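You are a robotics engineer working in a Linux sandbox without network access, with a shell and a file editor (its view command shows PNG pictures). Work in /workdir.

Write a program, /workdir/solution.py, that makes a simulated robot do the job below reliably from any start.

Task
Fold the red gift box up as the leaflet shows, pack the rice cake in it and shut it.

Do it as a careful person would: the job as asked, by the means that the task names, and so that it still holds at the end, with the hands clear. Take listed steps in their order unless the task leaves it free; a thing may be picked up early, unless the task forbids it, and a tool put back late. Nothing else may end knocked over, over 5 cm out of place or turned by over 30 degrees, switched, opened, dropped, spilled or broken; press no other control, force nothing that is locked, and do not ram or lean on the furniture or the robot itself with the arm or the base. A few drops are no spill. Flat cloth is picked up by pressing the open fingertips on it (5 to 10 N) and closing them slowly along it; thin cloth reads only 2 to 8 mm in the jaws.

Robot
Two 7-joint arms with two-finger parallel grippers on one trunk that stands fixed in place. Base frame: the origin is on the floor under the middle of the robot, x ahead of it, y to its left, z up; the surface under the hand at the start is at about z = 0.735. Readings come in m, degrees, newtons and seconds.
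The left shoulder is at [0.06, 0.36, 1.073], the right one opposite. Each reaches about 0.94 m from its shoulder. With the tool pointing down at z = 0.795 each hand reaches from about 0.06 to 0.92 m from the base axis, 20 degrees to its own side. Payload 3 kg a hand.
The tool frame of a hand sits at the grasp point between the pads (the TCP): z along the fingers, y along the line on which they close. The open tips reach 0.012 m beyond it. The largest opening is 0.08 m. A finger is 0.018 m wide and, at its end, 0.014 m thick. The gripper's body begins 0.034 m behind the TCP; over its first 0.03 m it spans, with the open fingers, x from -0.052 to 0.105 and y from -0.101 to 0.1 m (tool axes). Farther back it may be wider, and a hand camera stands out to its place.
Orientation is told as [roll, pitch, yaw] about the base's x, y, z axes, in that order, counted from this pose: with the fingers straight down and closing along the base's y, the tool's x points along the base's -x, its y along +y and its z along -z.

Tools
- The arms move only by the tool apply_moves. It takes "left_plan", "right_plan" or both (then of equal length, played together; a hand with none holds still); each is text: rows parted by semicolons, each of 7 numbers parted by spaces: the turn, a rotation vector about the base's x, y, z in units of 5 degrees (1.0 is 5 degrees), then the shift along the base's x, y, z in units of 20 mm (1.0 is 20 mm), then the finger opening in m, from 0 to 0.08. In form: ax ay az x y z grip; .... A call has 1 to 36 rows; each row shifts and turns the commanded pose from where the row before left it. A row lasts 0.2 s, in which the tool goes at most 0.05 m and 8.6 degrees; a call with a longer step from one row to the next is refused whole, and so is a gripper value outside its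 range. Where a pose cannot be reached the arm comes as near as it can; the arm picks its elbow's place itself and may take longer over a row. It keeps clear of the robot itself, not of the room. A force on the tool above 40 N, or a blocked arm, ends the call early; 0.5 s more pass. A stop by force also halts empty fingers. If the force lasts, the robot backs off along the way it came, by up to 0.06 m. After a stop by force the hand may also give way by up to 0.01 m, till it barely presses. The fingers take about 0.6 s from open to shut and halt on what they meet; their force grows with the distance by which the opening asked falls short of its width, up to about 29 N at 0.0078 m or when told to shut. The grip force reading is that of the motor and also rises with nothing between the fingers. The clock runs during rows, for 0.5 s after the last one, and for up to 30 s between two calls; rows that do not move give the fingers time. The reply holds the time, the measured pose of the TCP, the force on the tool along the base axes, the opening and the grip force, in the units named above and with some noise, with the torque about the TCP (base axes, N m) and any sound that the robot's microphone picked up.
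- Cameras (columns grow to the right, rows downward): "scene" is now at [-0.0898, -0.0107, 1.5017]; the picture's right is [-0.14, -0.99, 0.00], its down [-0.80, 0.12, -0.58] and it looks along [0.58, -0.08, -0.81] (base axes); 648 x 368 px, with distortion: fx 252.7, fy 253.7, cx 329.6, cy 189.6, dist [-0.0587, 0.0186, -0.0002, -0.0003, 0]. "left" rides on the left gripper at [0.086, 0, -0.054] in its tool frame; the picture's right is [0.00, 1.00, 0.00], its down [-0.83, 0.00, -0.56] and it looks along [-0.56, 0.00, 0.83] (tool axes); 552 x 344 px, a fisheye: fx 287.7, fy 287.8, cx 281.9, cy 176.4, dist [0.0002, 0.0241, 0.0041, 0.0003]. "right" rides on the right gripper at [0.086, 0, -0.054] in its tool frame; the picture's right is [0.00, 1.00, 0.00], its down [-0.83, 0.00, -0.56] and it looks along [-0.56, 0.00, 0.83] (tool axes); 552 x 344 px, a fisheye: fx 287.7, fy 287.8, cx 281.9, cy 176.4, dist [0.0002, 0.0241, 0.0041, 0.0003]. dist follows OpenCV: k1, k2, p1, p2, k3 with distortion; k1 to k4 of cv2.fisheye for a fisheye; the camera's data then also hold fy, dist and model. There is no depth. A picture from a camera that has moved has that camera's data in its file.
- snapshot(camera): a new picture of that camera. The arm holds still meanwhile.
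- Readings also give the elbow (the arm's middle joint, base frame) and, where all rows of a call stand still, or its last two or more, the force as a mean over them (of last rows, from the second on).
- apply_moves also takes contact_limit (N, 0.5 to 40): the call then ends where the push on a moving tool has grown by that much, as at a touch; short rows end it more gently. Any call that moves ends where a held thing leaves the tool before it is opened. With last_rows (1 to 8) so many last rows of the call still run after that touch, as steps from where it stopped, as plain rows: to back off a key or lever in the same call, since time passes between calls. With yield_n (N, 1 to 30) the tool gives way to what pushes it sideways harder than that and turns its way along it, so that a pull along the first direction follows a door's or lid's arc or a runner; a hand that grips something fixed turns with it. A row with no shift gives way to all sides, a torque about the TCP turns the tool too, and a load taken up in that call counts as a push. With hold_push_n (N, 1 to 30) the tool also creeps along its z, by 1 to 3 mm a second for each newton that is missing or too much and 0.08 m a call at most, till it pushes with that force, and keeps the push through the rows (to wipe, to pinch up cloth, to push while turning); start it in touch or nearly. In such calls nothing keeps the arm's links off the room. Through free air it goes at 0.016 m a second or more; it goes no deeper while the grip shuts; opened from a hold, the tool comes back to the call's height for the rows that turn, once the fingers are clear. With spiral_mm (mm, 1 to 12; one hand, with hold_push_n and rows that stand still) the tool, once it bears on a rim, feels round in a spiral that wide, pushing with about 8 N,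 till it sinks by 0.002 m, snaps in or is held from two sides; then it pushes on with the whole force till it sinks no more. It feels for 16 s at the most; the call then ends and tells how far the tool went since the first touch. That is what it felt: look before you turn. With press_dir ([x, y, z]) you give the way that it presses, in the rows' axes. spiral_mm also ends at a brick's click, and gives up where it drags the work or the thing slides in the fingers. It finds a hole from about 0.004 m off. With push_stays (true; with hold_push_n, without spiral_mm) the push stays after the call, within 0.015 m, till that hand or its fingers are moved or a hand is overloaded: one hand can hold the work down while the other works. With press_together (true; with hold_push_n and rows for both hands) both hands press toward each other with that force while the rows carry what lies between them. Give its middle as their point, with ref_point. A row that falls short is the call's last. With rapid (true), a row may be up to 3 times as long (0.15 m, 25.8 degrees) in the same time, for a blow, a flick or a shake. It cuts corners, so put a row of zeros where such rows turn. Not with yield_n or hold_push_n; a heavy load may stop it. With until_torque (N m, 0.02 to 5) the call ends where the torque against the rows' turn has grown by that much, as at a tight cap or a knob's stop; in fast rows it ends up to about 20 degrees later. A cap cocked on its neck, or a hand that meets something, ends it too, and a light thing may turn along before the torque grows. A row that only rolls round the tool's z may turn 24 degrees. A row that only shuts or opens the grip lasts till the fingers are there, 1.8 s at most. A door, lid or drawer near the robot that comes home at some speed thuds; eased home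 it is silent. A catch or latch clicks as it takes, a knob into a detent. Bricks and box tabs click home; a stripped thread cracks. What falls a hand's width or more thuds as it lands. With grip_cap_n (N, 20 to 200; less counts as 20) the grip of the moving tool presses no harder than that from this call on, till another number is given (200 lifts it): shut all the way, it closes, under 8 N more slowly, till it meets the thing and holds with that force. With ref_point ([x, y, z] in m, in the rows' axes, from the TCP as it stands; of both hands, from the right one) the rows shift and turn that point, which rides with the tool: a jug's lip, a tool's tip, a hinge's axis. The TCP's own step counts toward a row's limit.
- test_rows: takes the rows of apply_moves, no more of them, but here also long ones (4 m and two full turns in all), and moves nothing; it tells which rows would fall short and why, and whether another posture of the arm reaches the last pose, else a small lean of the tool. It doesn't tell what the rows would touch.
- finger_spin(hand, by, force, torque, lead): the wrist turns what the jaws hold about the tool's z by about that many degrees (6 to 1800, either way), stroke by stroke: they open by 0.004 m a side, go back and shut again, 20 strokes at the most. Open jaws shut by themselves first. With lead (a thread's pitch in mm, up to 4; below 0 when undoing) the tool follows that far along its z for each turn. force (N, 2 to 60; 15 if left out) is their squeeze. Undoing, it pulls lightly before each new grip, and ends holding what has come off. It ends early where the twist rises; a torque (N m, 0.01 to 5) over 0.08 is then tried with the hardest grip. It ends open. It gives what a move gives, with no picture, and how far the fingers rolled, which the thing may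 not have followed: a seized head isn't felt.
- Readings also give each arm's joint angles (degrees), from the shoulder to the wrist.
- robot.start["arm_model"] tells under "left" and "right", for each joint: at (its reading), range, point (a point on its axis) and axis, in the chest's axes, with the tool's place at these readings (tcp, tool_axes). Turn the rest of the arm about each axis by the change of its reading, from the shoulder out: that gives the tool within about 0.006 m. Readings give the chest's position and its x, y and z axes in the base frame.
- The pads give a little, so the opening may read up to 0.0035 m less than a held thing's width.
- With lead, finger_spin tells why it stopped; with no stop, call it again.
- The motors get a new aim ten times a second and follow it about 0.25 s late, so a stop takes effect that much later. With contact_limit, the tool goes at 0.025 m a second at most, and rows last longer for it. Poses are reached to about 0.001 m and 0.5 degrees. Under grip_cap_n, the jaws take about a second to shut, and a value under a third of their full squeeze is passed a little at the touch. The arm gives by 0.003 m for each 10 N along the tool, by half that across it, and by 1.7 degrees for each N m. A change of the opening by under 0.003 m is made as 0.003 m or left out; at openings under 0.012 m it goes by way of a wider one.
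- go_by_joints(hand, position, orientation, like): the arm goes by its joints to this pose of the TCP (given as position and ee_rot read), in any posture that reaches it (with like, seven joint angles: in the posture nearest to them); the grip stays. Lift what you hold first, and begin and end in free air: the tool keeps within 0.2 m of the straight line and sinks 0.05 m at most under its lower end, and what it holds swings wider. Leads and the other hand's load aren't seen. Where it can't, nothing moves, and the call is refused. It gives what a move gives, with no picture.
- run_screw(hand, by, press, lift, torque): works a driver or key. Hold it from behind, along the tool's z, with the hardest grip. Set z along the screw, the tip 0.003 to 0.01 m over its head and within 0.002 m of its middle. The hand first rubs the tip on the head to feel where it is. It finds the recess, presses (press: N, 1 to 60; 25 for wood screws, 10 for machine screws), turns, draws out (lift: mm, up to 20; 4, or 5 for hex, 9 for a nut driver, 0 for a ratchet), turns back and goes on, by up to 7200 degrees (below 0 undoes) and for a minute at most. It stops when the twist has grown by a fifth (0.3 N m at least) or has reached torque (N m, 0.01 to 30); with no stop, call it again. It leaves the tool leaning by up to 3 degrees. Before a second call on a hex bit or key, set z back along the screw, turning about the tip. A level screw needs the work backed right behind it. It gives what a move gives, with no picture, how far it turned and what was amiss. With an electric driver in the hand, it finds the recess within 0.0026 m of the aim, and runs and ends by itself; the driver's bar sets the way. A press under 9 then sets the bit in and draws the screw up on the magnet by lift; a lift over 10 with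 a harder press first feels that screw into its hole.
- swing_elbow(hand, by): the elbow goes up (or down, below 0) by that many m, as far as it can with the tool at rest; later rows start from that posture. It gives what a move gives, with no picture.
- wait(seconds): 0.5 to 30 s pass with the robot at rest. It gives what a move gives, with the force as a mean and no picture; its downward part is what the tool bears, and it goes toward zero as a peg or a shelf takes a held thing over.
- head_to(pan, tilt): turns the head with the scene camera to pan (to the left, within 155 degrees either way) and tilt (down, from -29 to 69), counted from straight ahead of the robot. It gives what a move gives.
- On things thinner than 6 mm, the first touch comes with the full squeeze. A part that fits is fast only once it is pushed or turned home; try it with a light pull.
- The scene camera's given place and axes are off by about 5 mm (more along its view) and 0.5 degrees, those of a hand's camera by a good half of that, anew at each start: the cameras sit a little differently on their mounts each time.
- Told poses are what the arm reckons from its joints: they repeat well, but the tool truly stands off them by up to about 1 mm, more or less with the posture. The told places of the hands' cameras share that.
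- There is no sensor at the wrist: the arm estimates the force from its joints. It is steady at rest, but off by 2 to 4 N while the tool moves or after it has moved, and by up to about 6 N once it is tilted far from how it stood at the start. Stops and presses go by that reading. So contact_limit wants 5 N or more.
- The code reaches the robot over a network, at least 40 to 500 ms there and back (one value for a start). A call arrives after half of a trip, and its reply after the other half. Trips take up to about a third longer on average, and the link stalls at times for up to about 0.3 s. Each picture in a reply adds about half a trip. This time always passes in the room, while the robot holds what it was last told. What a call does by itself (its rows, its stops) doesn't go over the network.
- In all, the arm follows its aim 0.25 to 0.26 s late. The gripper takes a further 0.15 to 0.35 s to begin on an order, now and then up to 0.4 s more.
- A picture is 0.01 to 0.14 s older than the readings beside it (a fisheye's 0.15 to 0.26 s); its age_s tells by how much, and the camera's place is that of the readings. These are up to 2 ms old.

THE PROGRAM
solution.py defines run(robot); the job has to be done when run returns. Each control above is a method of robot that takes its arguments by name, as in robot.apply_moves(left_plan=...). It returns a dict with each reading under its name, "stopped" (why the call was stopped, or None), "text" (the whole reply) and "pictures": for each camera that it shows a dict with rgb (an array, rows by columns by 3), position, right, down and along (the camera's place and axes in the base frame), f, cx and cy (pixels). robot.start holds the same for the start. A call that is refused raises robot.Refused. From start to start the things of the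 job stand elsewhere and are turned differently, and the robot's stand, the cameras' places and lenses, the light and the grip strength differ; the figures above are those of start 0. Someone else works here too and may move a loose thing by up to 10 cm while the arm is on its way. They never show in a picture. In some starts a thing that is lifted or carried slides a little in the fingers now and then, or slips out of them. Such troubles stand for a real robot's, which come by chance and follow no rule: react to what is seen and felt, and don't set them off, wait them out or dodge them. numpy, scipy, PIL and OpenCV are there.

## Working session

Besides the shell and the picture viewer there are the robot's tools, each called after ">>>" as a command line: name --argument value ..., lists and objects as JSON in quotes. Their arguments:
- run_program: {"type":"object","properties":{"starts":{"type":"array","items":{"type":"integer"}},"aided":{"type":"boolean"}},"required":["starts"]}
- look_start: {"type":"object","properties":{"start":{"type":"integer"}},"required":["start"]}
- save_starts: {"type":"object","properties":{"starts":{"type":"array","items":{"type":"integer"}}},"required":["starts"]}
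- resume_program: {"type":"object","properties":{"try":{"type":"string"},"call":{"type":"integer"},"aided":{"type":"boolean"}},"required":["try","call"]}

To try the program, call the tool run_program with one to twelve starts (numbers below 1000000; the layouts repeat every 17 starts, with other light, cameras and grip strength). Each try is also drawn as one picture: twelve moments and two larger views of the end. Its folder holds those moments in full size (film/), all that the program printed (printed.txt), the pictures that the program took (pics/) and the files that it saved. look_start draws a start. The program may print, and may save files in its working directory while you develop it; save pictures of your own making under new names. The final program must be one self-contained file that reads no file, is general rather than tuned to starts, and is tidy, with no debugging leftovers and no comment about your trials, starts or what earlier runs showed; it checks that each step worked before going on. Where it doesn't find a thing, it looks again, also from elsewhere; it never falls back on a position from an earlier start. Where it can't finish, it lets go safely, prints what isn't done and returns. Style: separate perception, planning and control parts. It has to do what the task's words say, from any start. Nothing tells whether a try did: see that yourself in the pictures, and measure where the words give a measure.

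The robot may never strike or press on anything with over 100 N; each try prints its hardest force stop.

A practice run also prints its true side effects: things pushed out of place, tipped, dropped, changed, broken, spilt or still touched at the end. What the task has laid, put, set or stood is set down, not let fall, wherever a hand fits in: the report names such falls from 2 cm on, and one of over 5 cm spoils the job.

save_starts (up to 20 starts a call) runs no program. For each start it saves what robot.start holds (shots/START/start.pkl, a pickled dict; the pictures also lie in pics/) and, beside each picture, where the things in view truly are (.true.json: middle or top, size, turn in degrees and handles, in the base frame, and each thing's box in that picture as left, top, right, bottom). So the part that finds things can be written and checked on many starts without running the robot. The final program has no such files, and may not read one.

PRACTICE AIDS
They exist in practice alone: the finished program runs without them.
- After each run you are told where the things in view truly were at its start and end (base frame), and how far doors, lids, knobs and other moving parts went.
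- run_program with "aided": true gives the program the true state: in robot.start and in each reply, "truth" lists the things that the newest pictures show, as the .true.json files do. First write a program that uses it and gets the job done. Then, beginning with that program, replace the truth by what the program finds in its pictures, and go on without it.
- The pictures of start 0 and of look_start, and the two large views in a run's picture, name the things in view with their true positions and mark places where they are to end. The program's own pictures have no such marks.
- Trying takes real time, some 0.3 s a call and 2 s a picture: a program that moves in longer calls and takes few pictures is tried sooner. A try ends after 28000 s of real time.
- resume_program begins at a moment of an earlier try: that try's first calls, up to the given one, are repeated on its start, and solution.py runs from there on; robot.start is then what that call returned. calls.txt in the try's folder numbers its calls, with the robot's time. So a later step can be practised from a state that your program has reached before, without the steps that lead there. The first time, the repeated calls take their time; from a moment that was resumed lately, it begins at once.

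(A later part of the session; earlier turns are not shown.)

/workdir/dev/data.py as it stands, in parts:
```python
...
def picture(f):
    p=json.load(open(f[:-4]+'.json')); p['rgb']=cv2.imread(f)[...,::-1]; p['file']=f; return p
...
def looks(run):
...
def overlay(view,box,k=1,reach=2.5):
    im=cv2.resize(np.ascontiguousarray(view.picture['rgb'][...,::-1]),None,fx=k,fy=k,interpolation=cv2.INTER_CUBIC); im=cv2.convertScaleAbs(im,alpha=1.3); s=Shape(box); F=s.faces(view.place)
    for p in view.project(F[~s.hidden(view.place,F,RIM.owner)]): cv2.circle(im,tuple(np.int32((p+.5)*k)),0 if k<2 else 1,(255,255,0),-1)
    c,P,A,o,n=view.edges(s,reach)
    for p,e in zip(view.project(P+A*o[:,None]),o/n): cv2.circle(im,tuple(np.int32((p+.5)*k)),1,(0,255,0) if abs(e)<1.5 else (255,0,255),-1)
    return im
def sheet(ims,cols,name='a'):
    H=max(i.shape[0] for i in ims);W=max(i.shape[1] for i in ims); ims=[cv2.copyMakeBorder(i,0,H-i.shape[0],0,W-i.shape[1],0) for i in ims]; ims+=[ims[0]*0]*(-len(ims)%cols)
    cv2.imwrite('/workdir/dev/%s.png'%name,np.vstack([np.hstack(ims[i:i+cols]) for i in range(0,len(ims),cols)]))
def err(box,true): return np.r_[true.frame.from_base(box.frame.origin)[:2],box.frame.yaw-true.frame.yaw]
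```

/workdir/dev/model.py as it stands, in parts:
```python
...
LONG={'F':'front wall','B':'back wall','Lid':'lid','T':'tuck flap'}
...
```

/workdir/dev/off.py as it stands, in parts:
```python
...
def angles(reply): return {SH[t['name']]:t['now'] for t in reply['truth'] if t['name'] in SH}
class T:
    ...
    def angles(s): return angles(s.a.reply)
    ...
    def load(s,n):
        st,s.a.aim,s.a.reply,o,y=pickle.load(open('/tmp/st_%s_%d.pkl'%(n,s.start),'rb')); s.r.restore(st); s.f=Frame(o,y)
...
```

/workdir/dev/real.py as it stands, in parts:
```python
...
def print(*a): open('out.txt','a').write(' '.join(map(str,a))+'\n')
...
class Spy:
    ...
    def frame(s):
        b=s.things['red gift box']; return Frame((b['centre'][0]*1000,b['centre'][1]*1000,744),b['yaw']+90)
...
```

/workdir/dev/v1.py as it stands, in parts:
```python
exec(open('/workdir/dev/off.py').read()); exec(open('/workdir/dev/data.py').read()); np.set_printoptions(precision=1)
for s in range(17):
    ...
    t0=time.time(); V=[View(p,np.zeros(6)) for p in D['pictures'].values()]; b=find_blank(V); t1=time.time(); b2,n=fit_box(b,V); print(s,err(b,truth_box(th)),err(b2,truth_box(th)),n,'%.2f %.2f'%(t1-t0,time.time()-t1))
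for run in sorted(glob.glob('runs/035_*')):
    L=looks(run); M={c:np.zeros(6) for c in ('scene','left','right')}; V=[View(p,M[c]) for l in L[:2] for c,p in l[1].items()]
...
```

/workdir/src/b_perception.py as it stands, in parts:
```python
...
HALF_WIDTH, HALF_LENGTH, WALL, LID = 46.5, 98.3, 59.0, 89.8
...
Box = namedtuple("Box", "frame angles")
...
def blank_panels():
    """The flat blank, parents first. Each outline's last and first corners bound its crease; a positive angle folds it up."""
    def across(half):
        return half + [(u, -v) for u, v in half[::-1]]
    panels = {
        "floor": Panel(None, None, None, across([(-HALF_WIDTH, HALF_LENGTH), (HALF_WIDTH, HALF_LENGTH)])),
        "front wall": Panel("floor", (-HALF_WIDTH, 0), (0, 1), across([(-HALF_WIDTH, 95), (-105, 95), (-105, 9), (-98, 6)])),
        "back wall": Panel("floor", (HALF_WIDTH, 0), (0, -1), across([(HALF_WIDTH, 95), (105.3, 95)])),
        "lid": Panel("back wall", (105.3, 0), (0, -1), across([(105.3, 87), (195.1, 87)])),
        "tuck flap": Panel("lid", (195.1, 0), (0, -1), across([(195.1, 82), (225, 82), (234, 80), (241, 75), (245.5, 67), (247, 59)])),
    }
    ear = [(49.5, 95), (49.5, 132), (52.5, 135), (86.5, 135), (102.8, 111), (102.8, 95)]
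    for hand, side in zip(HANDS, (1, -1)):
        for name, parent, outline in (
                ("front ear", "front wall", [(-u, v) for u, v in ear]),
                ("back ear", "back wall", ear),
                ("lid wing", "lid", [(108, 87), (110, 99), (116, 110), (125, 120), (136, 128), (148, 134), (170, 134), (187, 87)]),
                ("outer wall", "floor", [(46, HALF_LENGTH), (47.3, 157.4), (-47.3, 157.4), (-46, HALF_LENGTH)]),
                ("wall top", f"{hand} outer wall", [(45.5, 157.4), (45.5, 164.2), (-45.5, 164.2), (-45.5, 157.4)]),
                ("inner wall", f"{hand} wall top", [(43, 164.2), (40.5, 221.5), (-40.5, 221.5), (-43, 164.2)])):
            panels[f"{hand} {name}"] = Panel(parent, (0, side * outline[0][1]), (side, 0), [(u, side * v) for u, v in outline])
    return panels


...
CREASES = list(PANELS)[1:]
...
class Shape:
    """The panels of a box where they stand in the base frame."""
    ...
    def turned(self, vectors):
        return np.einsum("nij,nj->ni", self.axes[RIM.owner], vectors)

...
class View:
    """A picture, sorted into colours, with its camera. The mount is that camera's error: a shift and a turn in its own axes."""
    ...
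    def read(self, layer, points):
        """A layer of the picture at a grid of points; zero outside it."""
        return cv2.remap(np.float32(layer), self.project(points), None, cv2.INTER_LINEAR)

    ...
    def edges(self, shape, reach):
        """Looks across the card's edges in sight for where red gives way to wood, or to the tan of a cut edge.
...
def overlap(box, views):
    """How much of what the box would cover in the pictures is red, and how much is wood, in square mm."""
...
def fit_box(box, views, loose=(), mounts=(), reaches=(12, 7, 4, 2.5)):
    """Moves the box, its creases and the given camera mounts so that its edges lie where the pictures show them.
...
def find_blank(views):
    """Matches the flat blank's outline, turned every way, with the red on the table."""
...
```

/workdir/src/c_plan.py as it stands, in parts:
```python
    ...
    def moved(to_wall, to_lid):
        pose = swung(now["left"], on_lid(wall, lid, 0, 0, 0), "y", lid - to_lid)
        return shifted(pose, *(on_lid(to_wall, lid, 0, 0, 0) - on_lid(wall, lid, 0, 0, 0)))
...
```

View /workdir/dev/a.png

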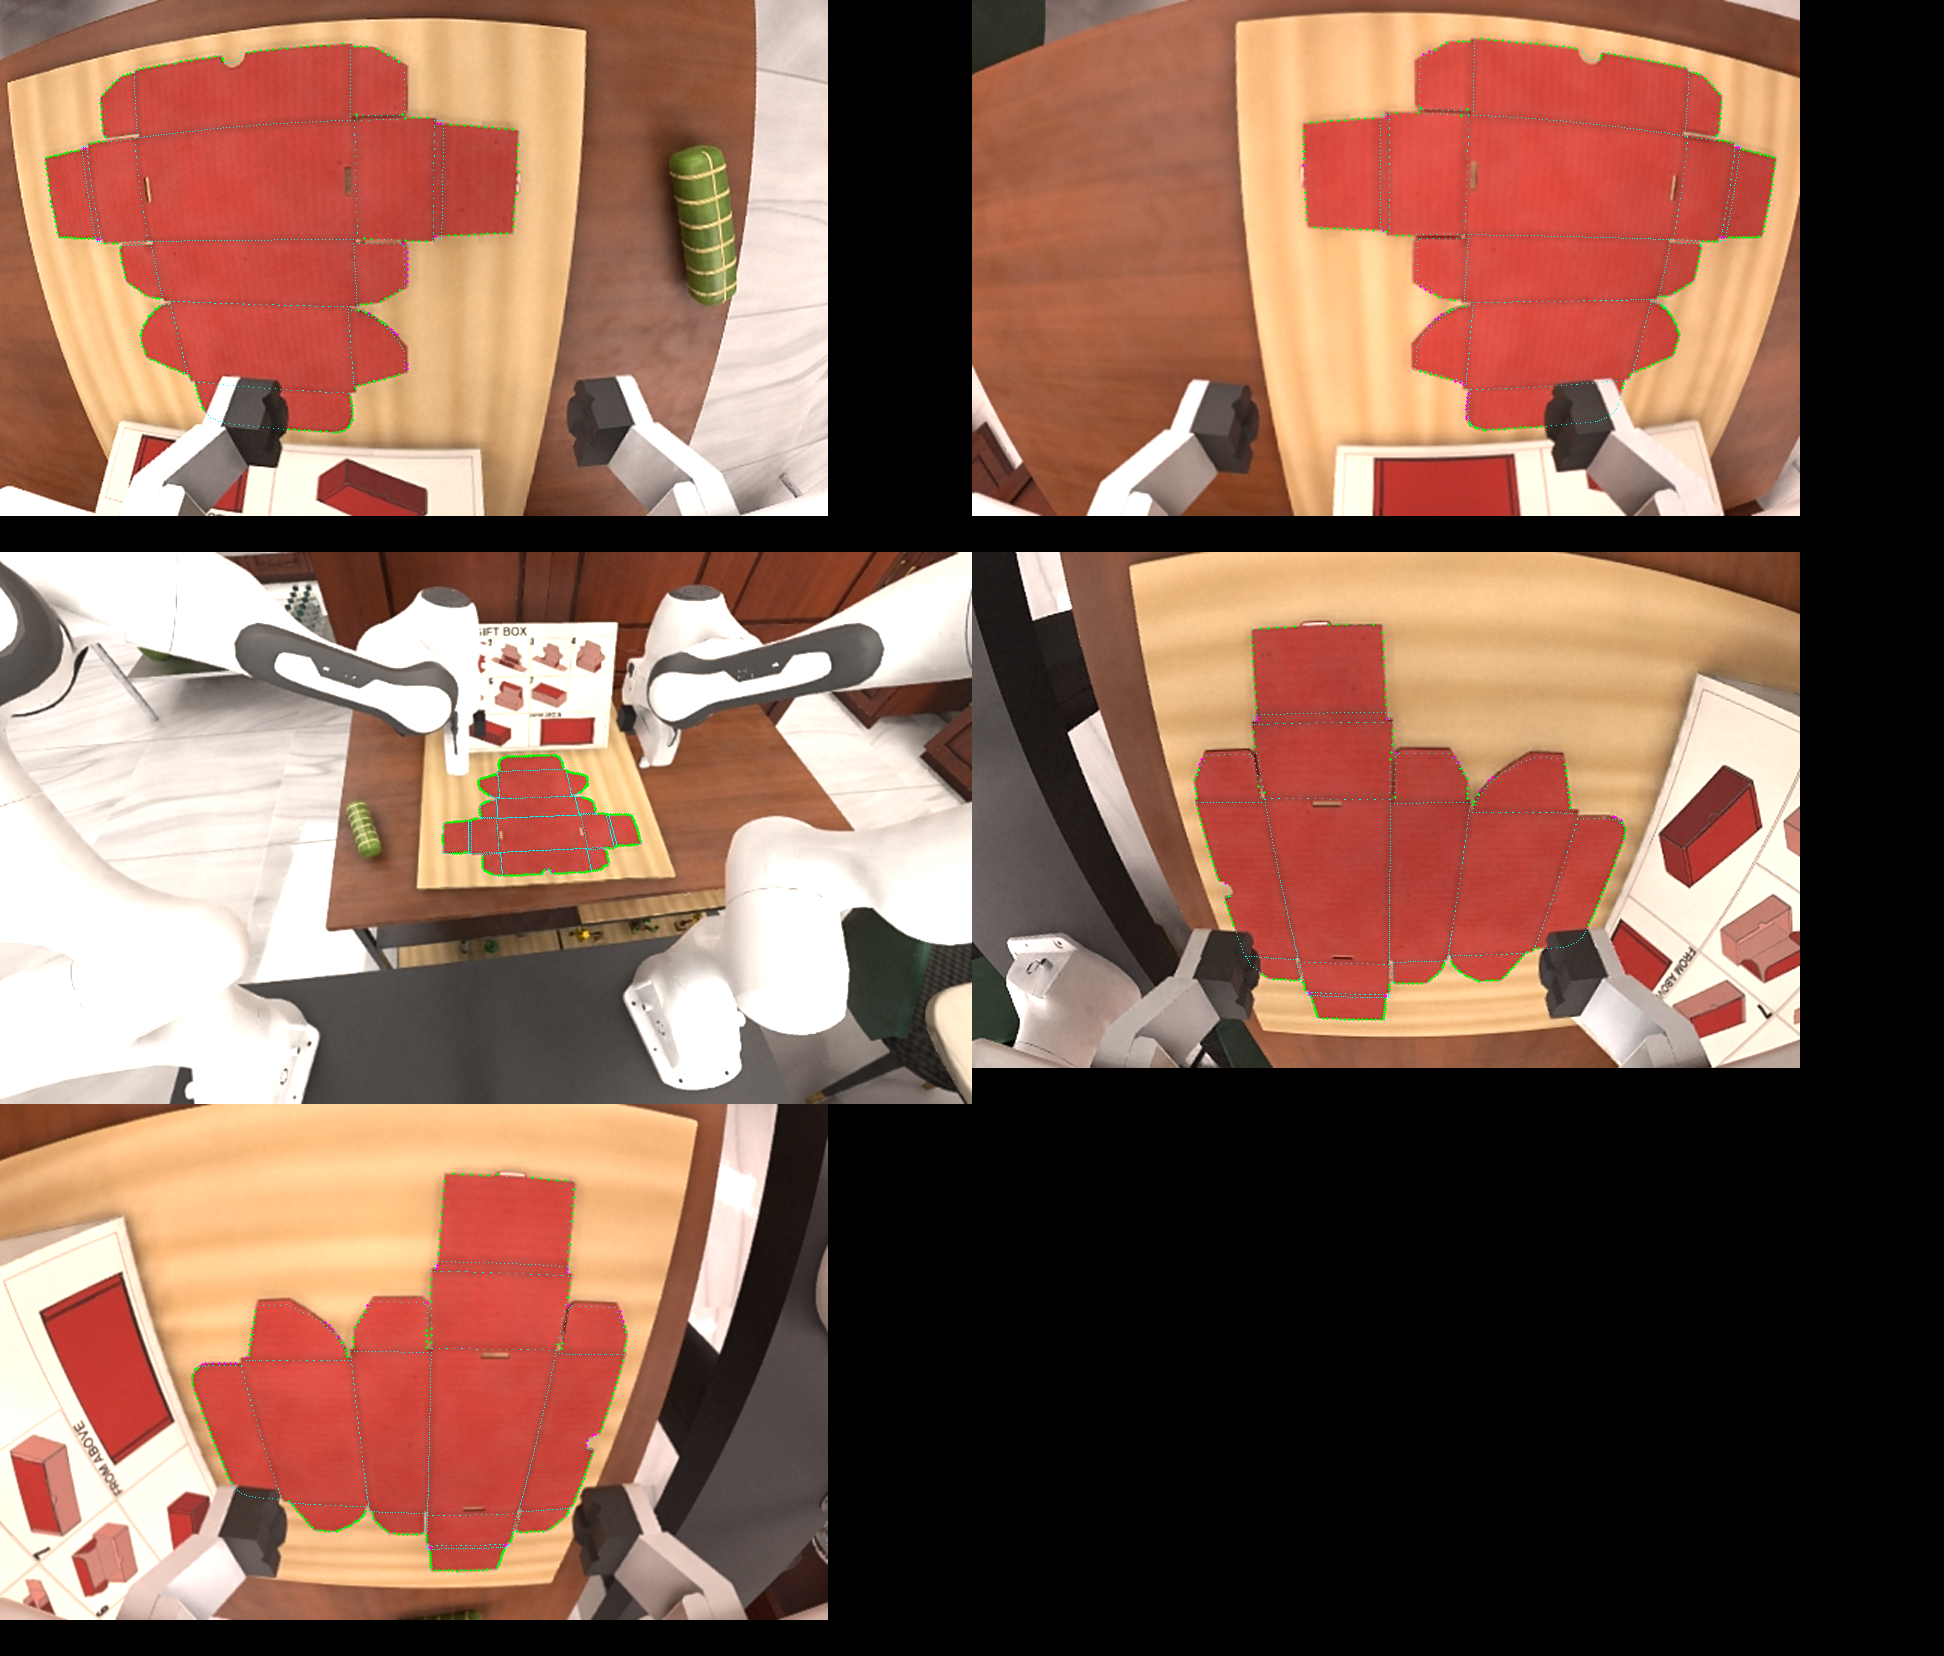

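```bash
cd /workdir && cat > dev/v2.py <<'E'
exec(open('/workdir/dev/off.py').read()); exec(open('/workdir/dev/data.py').read()); np.set_printoptions(precision=1)
acc={}
import builtins
for run in sorted(glob.glob('runs/035_*')):
    L=looks(run); M={c:np.zeros(6) for c in ('scene','left','right')}; V=[View(p,M[c]) for l in L[:2] for c,p in l[1].items()]
    b=find_blank(V); b,n=fit_box(b,V,mounts=list(M.values()),reaches=(12,8,5,3,2.5,2.5)); b=b._replace(angles=FLAT); s=Shape(b)
    for v in V:
        if v.picture.get('model')!='fisheye': continue
        c,P,A,o,n=v.edges(s,3.5); out=s.turned(RIM.outward)[c]; k=(A*out).sum(1); ray=(P-v.place)/np.linalg.norm(P-v.place,axis=1)[:,None]
        for i,e,kk,f in zip(c,o,k,(out*ray).sum(1)):
            if kk>0.6: acc.setdefault(i,[]).append((e/kk,f))
seg=np.cumsum(~RIM.straight)-1
for g in range(seg.max()+1):
    ii=np.flatnonzero(seg==g); E=np.array(sum([acc.get(i,[]) for i in ii],[])).reshape(-1,2)
    if len(E)>8: print('%-17s'%list(PANELS)[RIM.owner[ii[0]]],RIM.points[ii[0],:2],len(E),'near %.1f far %.1f'%(np.median(E[E[:,1]<0,0]),np.median(E[E[:,1]>0,0])),np.array([np.median([e for e,f in acc[i]]) for i in ii if len(acc.get(i,[]))>3])[::max(1,len(ii)//6)])
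E
python3 dev/v2.py 2>/dev/null | grep -v ^right
```

```text
front wall        [-105.   95.] 302 near nan far -0.3 [-0.4 -0.4 -0.5 -0.2 -0.3 -0.3 -0.3 -0.4]
front wall        [-105.    9.] 40 near -0.1 far -3.5 [-2.7 -1.7]
front wall        [-98.   6.] 50 near nan far -3.4 [-3.2 -3.8 -3.4]
front wall        [-98.  -6.] 33 near 0.0 far -3.4 [-2.4 -2.8]
front wall        [-105.   -9.] 292 near nan far -0.3 [-0.3 -0.3 -0.3 -0.2 -0.3 -0.2 -0.4 -0.3]
lid               [105.3  87. ] 18 near 1.6 far -1.0 [0.4]
lid               [195.1 -87. ] 22 near 1.9 far -1.0 [0.2]
tuck flap         [195.1  82. ] 67 near 1.2 far -1.4 [0.4 0.2 0.8 0.5 0.5]
tuck flap         [225.  82.] 23 near 0.4 far -0.6 [0.3 0.4]
tuck flap         [234.  80.] 23 near 1.2 far -0.1 [-0. -0.]
tuck flap         [241.  75.] 23 near nan far -0.1 [-0.1 -0.1]
tuck flap         [245.5  67. ] 21 near nan far -0.5 [-0.4 -0.6]
tuck flap         [247.  59.] 319 near nan far -0.8 [-0.8 -1.  -0.8 -0.8 -0.8 -0.9 -0.9]
tuck flap         [247. -59.] 26 near nan far -0.4 [-0.4 -0.4]
tuck flap         [245.5 -67. ] 25 near nan far -0.0 [-0.  -0.2]
tuck flap         [241. -75.] 22 near -0.3 far 0.1 [-0.1  0. ]
tuck flap         [234. -80.] 24 near 1.0 far -0.5 [0.9 0.8]
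tuck flap         [225. -82.] 57 near 1.3 far -0.5 [0.7 0.8 0.3 0.4 0.4]
left front ear    [-49.5 132. ] 19 near 1.6 far -1.1 [-0.4]
left front ear    [-52.5 135. ] 81 near 2.5 far 0.4 [1.8 1.6 1.2 1.5 1.5 1.3]
left front ear    [-86.5 135. ] 103 near nan far 0.2 [ 0.6  0.4  0.3 -0.  -0.4]
left front ear    [-102.8  111. ] 55 near nan far -0.7 [-1.  -0.8 -0.3]
left back ear     [ 49.5 132. ] 19 near 0.9 far -0.9 [-0.2]
left back ear     [ 52.5 135. ] 68 near 2.1 far 0.6 [1.7 1.7 1.6 1.7 1.6 1.7]
left back ear     [ 86.5 135. ] 116 near 1.0 far -0.1 [ 0.8  0.4  0.2 -0.1 -0.5]
left back ear     [102.8 111. ] 62 near nan far -0.9 [-1.2 -0.9 -0.6]
left lid wing     [108.  87.] 27 near 0.7 far nan [0.7 0.8]
left lid wing     [110.  99.] 61 near 1.0 far -0.8 [ 0.3 -0.3 -0.4]
left lid wing     [116. 110.] 61 near 1.6 far -0.7 [-0.6 -0.4 -0.2]
left lid wing     [125. 120.] 67 near 2.1 far -0.1 [0.2 0.5 0.9]
left lid wing     [136. 128.] 53 near 3.2 far 1.2 [1.6 1.8 1.9]
left lid wing     [148. 134.] 47 near 2.3 far 1.4 [1.8 1.8 1.8 1.8]
left lid wing     [170. 134.] 203 near nan far 0.3 [0.3 0.3 0.4 0.3 0.4 0.3 0.3 0.2 0.2]
left outer wall   [46.  98.3] 84 near 0.3 far 0.3 [0.3 0.6 0.4 0.2]
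left outer wall   [-47.3 157.4] 79 near 0.6 far 0.3 [0.3 0.5 0.7 0.5 0.1]
left wall top     [ 45.5 157.4] 36 near -2.2 far -2.4 [-2.3 -2.4]
left wall top     [-45.5 164.2] 40 near -1.9 far -2.4 [-2.1 -2. ]
left inner wall   [ 43.  164.2] 209 near 0.2 far -0.1 [ 0.1  0.1  0.1  0.1  0.  -0.1 -0.2 -0.2 -0.  -0.2]
left inner wall   [ 40.5 221.5] 195 near 0.0 far -1.6 [-1.2 -1.7 -1.2 -1.5 -0.8 -1.7 -1. ]
left inner wall   [-40.5 221.5] 212 near 0.1 far 0.1 [-0.1  0.1  0.1  0.1  0.   0.   0.2  0.2  0.2  0.2]
```

```bash
cd /workdir && python3 - <<'E'
s=open('src/b_perception.py').read()
s=s.replace("[(-HALF_WIDTH, 95), (-105, 95), (-105, 9), (-98, 6)]","[(-HALF_WIDTH, 95), (-105, 95), (-105, 10), (-95.5, 5)]")
s=s.replace("(245.5, 67), (247, 59)","(245.3, 67), (246.4, 59)")
s=s.replace("ear = [(49.5, 95), (49.5, 132), (52.5, 135), (86.5, 135), (102.8, 111), (102.8, 95)]","ear = [(49.5, 95), (49.5, 132), (52.5, 136), (86.5, 136), (102.2, 111), (102.2, 95)]")
s=s.replace("(136, 128), (148, 134), (170, 134), (187, 87)","(135.5, 129), (148, 135.5), (170, 135.5), (187.3, 87)")
s=s.replace("[(45.5, 157.4), (45.5, 164.2), (-45.5, 164.2), (-45.5, 157.4)]","[(43.2, 157.4), (43.2, 164.2), (-43.2, 164.2), (-43.2, 157.4)]")
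s=s.replace("[(46, HALF_LENGTH), (47.3, 157.4), (-47.3, 157.4), (-46, HALF_LENGTH)]","[(46.4, HALF_LENGTH), (47.6, 157.4), (-47.6, 157.4), (-46.4, HALF_LENGTH)]")
open('src/b_perception.py','w').write(s)
E
cat > dev/v3.py <<'E'
exec(open('/workdir/dev/off.py').read()); exec(open('/workdir/dev/data.py').read()); np.set_printoptions(precision=1)
rng=np.random.default_rng(0); S={v:k for k,v in LONG.items()}; ims=[]
for run in sys.argv[1:]:
    L=looks(run); M={c:np.zeros(6) for c in ('scene','left','right')}; V=[View(p,M[c]) for l in L[:2] for c,p in l[1].items()]
    b=find_blank(V); b,n=fit_box(b,V,mounts=list(M.values()),reaches=(12,8,5,3,2.5,2.5)); print(run,err(b,L[0][2]),n,*[m*[1,1,1,57,57,57] for m in M.values()])
    name={}
    for l in open(run+'/out.txt'): name[int(l.split()[0])]=l.split()[1]
    for n,P,true,th in L[2:]:
        V=[View(p,M[c]) for c,p in P.items()]; loose=[c for c in CREASES if abs(true.angles[c])>8 and 'top' not in c and abs(true.angles[c]-90)>3]
        g=Box(true.frame.moved(*rng.normal(0,3,2),yaw=rng.normal(0,1)),{c:a+rng.normal(0,4)*(c in loose) for c,a in true.angles.items()})
        t0=time.time(); b,k=fit_box(g,V,loose); t1=time.time(); r,w=overlap(b,V)
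        print('%3d %-18s %-3s'%(n,name.get(n-1,''),''.join(c[0] for c in P)),err(b,true),k,'%.3f'%(w/(r+w+1)),'%.2fs'%(t1-t0),' '.join('%s%+.0f'%(S[c],b.angles[c]-true.angles[c]) for c in CREASES if abs(b.angles[c]-true.angles[c])>2.5))
        ims+=[overlay(v,b) for v in V]
        for v,i in zip(V,ims[-len(V):]): cv2.putText(i,'%d'%n,(2,14),0,.5,(0,255,255))
pickle.dump(ims,open('/tmp/ims.pkl','wb'))
E
python3 dev/v3.py runs/035_start3
```

```text
runs/035_start3 [ 0.9 -0.2 -0.5] 1497 [-0.6  1.   4.5 -0.6 -0.2  0.6] [-0.7  1.1  0.7 -0.1 -0.1  0. ] [ 2.3  2.9  4.9  0.2 -0.1 -0.1]
 14 slide_forward.4    lr  [ 2.8  1.3 -0.1] 57 0.079 0.05s 
 19 fold_front_wall.3  lr  [-0.8  0.4 -0. ] 83 0.043 0.04s 
 27 fold_back_wall.5   r   [ 0.4  1.2 -0.4] 144 0.018 0.02s F+6
 30 carry.0            lr  [ 1.5 -1.3 -0.2] 171 0.033 0.04s 
 36 raise_side.6       r   [ 0.2  1.1 -0.3] 169 0.038 0.02s 
 39 let_go_front.1     lr  [ 0.5  0.7 -0. ] 172 0.031 0.03s ro-4
 47 set_gap.0          lr  [ 1.7 -1.7  0. ] 140 0.035 0.03s rbe-3
 54 swing_lid.0        slr [ 1.  -0.2 -0.2] 339 0.047 0.05s rbe-4 ro-8
 59 bar_side.7         lr  [-0.1 -1.5 -0.1] 81 0.058 0.04s rfe+3 ro+5
 62 let_go_lid.1       r   [-2.6 -0.3  0.2] 52 0.089 0.02s ro+5
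 64 roll_side.4        lr  [ 1.2 -1.5  0.1] 83 0.121 0.04s 
 79 leave_side.2       r   [-0.7  0.6  0.6] 102 0.048 0.02s 
 82 lift_bar.1         lr  [-0.  -1.1  0.6] 110 0.063 0.03s lfe-3
 85 roll_side.4        lr  [ 3.   1.1 -0.5] 87 0.139 0.03s li+9 ri+3
100 clamp_side.1       slr [ 1.7 -2.2 -0.8] 137 0.114 0.05s li-5 ri-12
109 leave_side.2       rl  [ 0.9  1.  -0.3] 190 0.039 0.03s ri-15
112 take_cake.5        l   [3.7 2.8 0.2] 76 0.020 0.02s li-3 ri-4
117 park.0             rl  [ 0.4  1.7 -0.8] 189 0.082 0.03s Lid+3
123 set_lid.1          rl  [ 1.3 -1.4  0.3] 134 0.124 0.02s li+6 ri-6
128 fold_tuck.4        rl  [ 0.9 -1.1  0.7] 92 0.056 0.02s li+5 ri+5
134 let_go_lid.1       rl  [ 2.6 -1.  -0.3] 46 0.111 0.03s lw-3
139 fold_wing.5        rl  [ 2.1  4.4 -1.7] 93 0.103 0.03s T-3 lw+8 li+4 ri+3
143 leave_side.2       lr  [ 1.   1.  -0.5] 157 0.149 0.02s T+8 li+8 ri-6
149 wings_in.0         l   [2.  0.5 0.2] 35 0.046 0.01s rw+4 ri-3
154 crease_lid.2       slr [-0.4 -0.6 -0.2] 260 0.173 0.04s T+4
158 hold_wall_top.2    lr  [-0.1  2.1 -0.6] 87 0.101 0.02s ri-3
164 take_ridge.2       lr  [ 0.1  2.6 -0.8] 54 0.060 0.02s T+5
169 lower_lid.2        l   [ 0.6  3.9 -1.1] 3 0.000 0.01s Lid-7
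175 press_lid.4        slr [-0.9  2.1  0.2] 215 0.196 0.04s li+3 ri+3
180 park.0             slr [ 0.  -1.2  0.2] 320 0.175 0.04s li+6
```

```bash
cd /workdir && cat > dev/v4.py <<'E'
exec(open('/workdir/dev/off.py').read()); exec(open('/workdir/dev/data.py').read())
ims=pickle.load(open('/tmp/ims.pkl','rb')); sheet([ims[int(i)] for i in sys.argv[1:]],3)
E
python3 dev/v4.py 15 16 17 18 19 20 23 24 26 27 28 29
```

```text
(no output)
```

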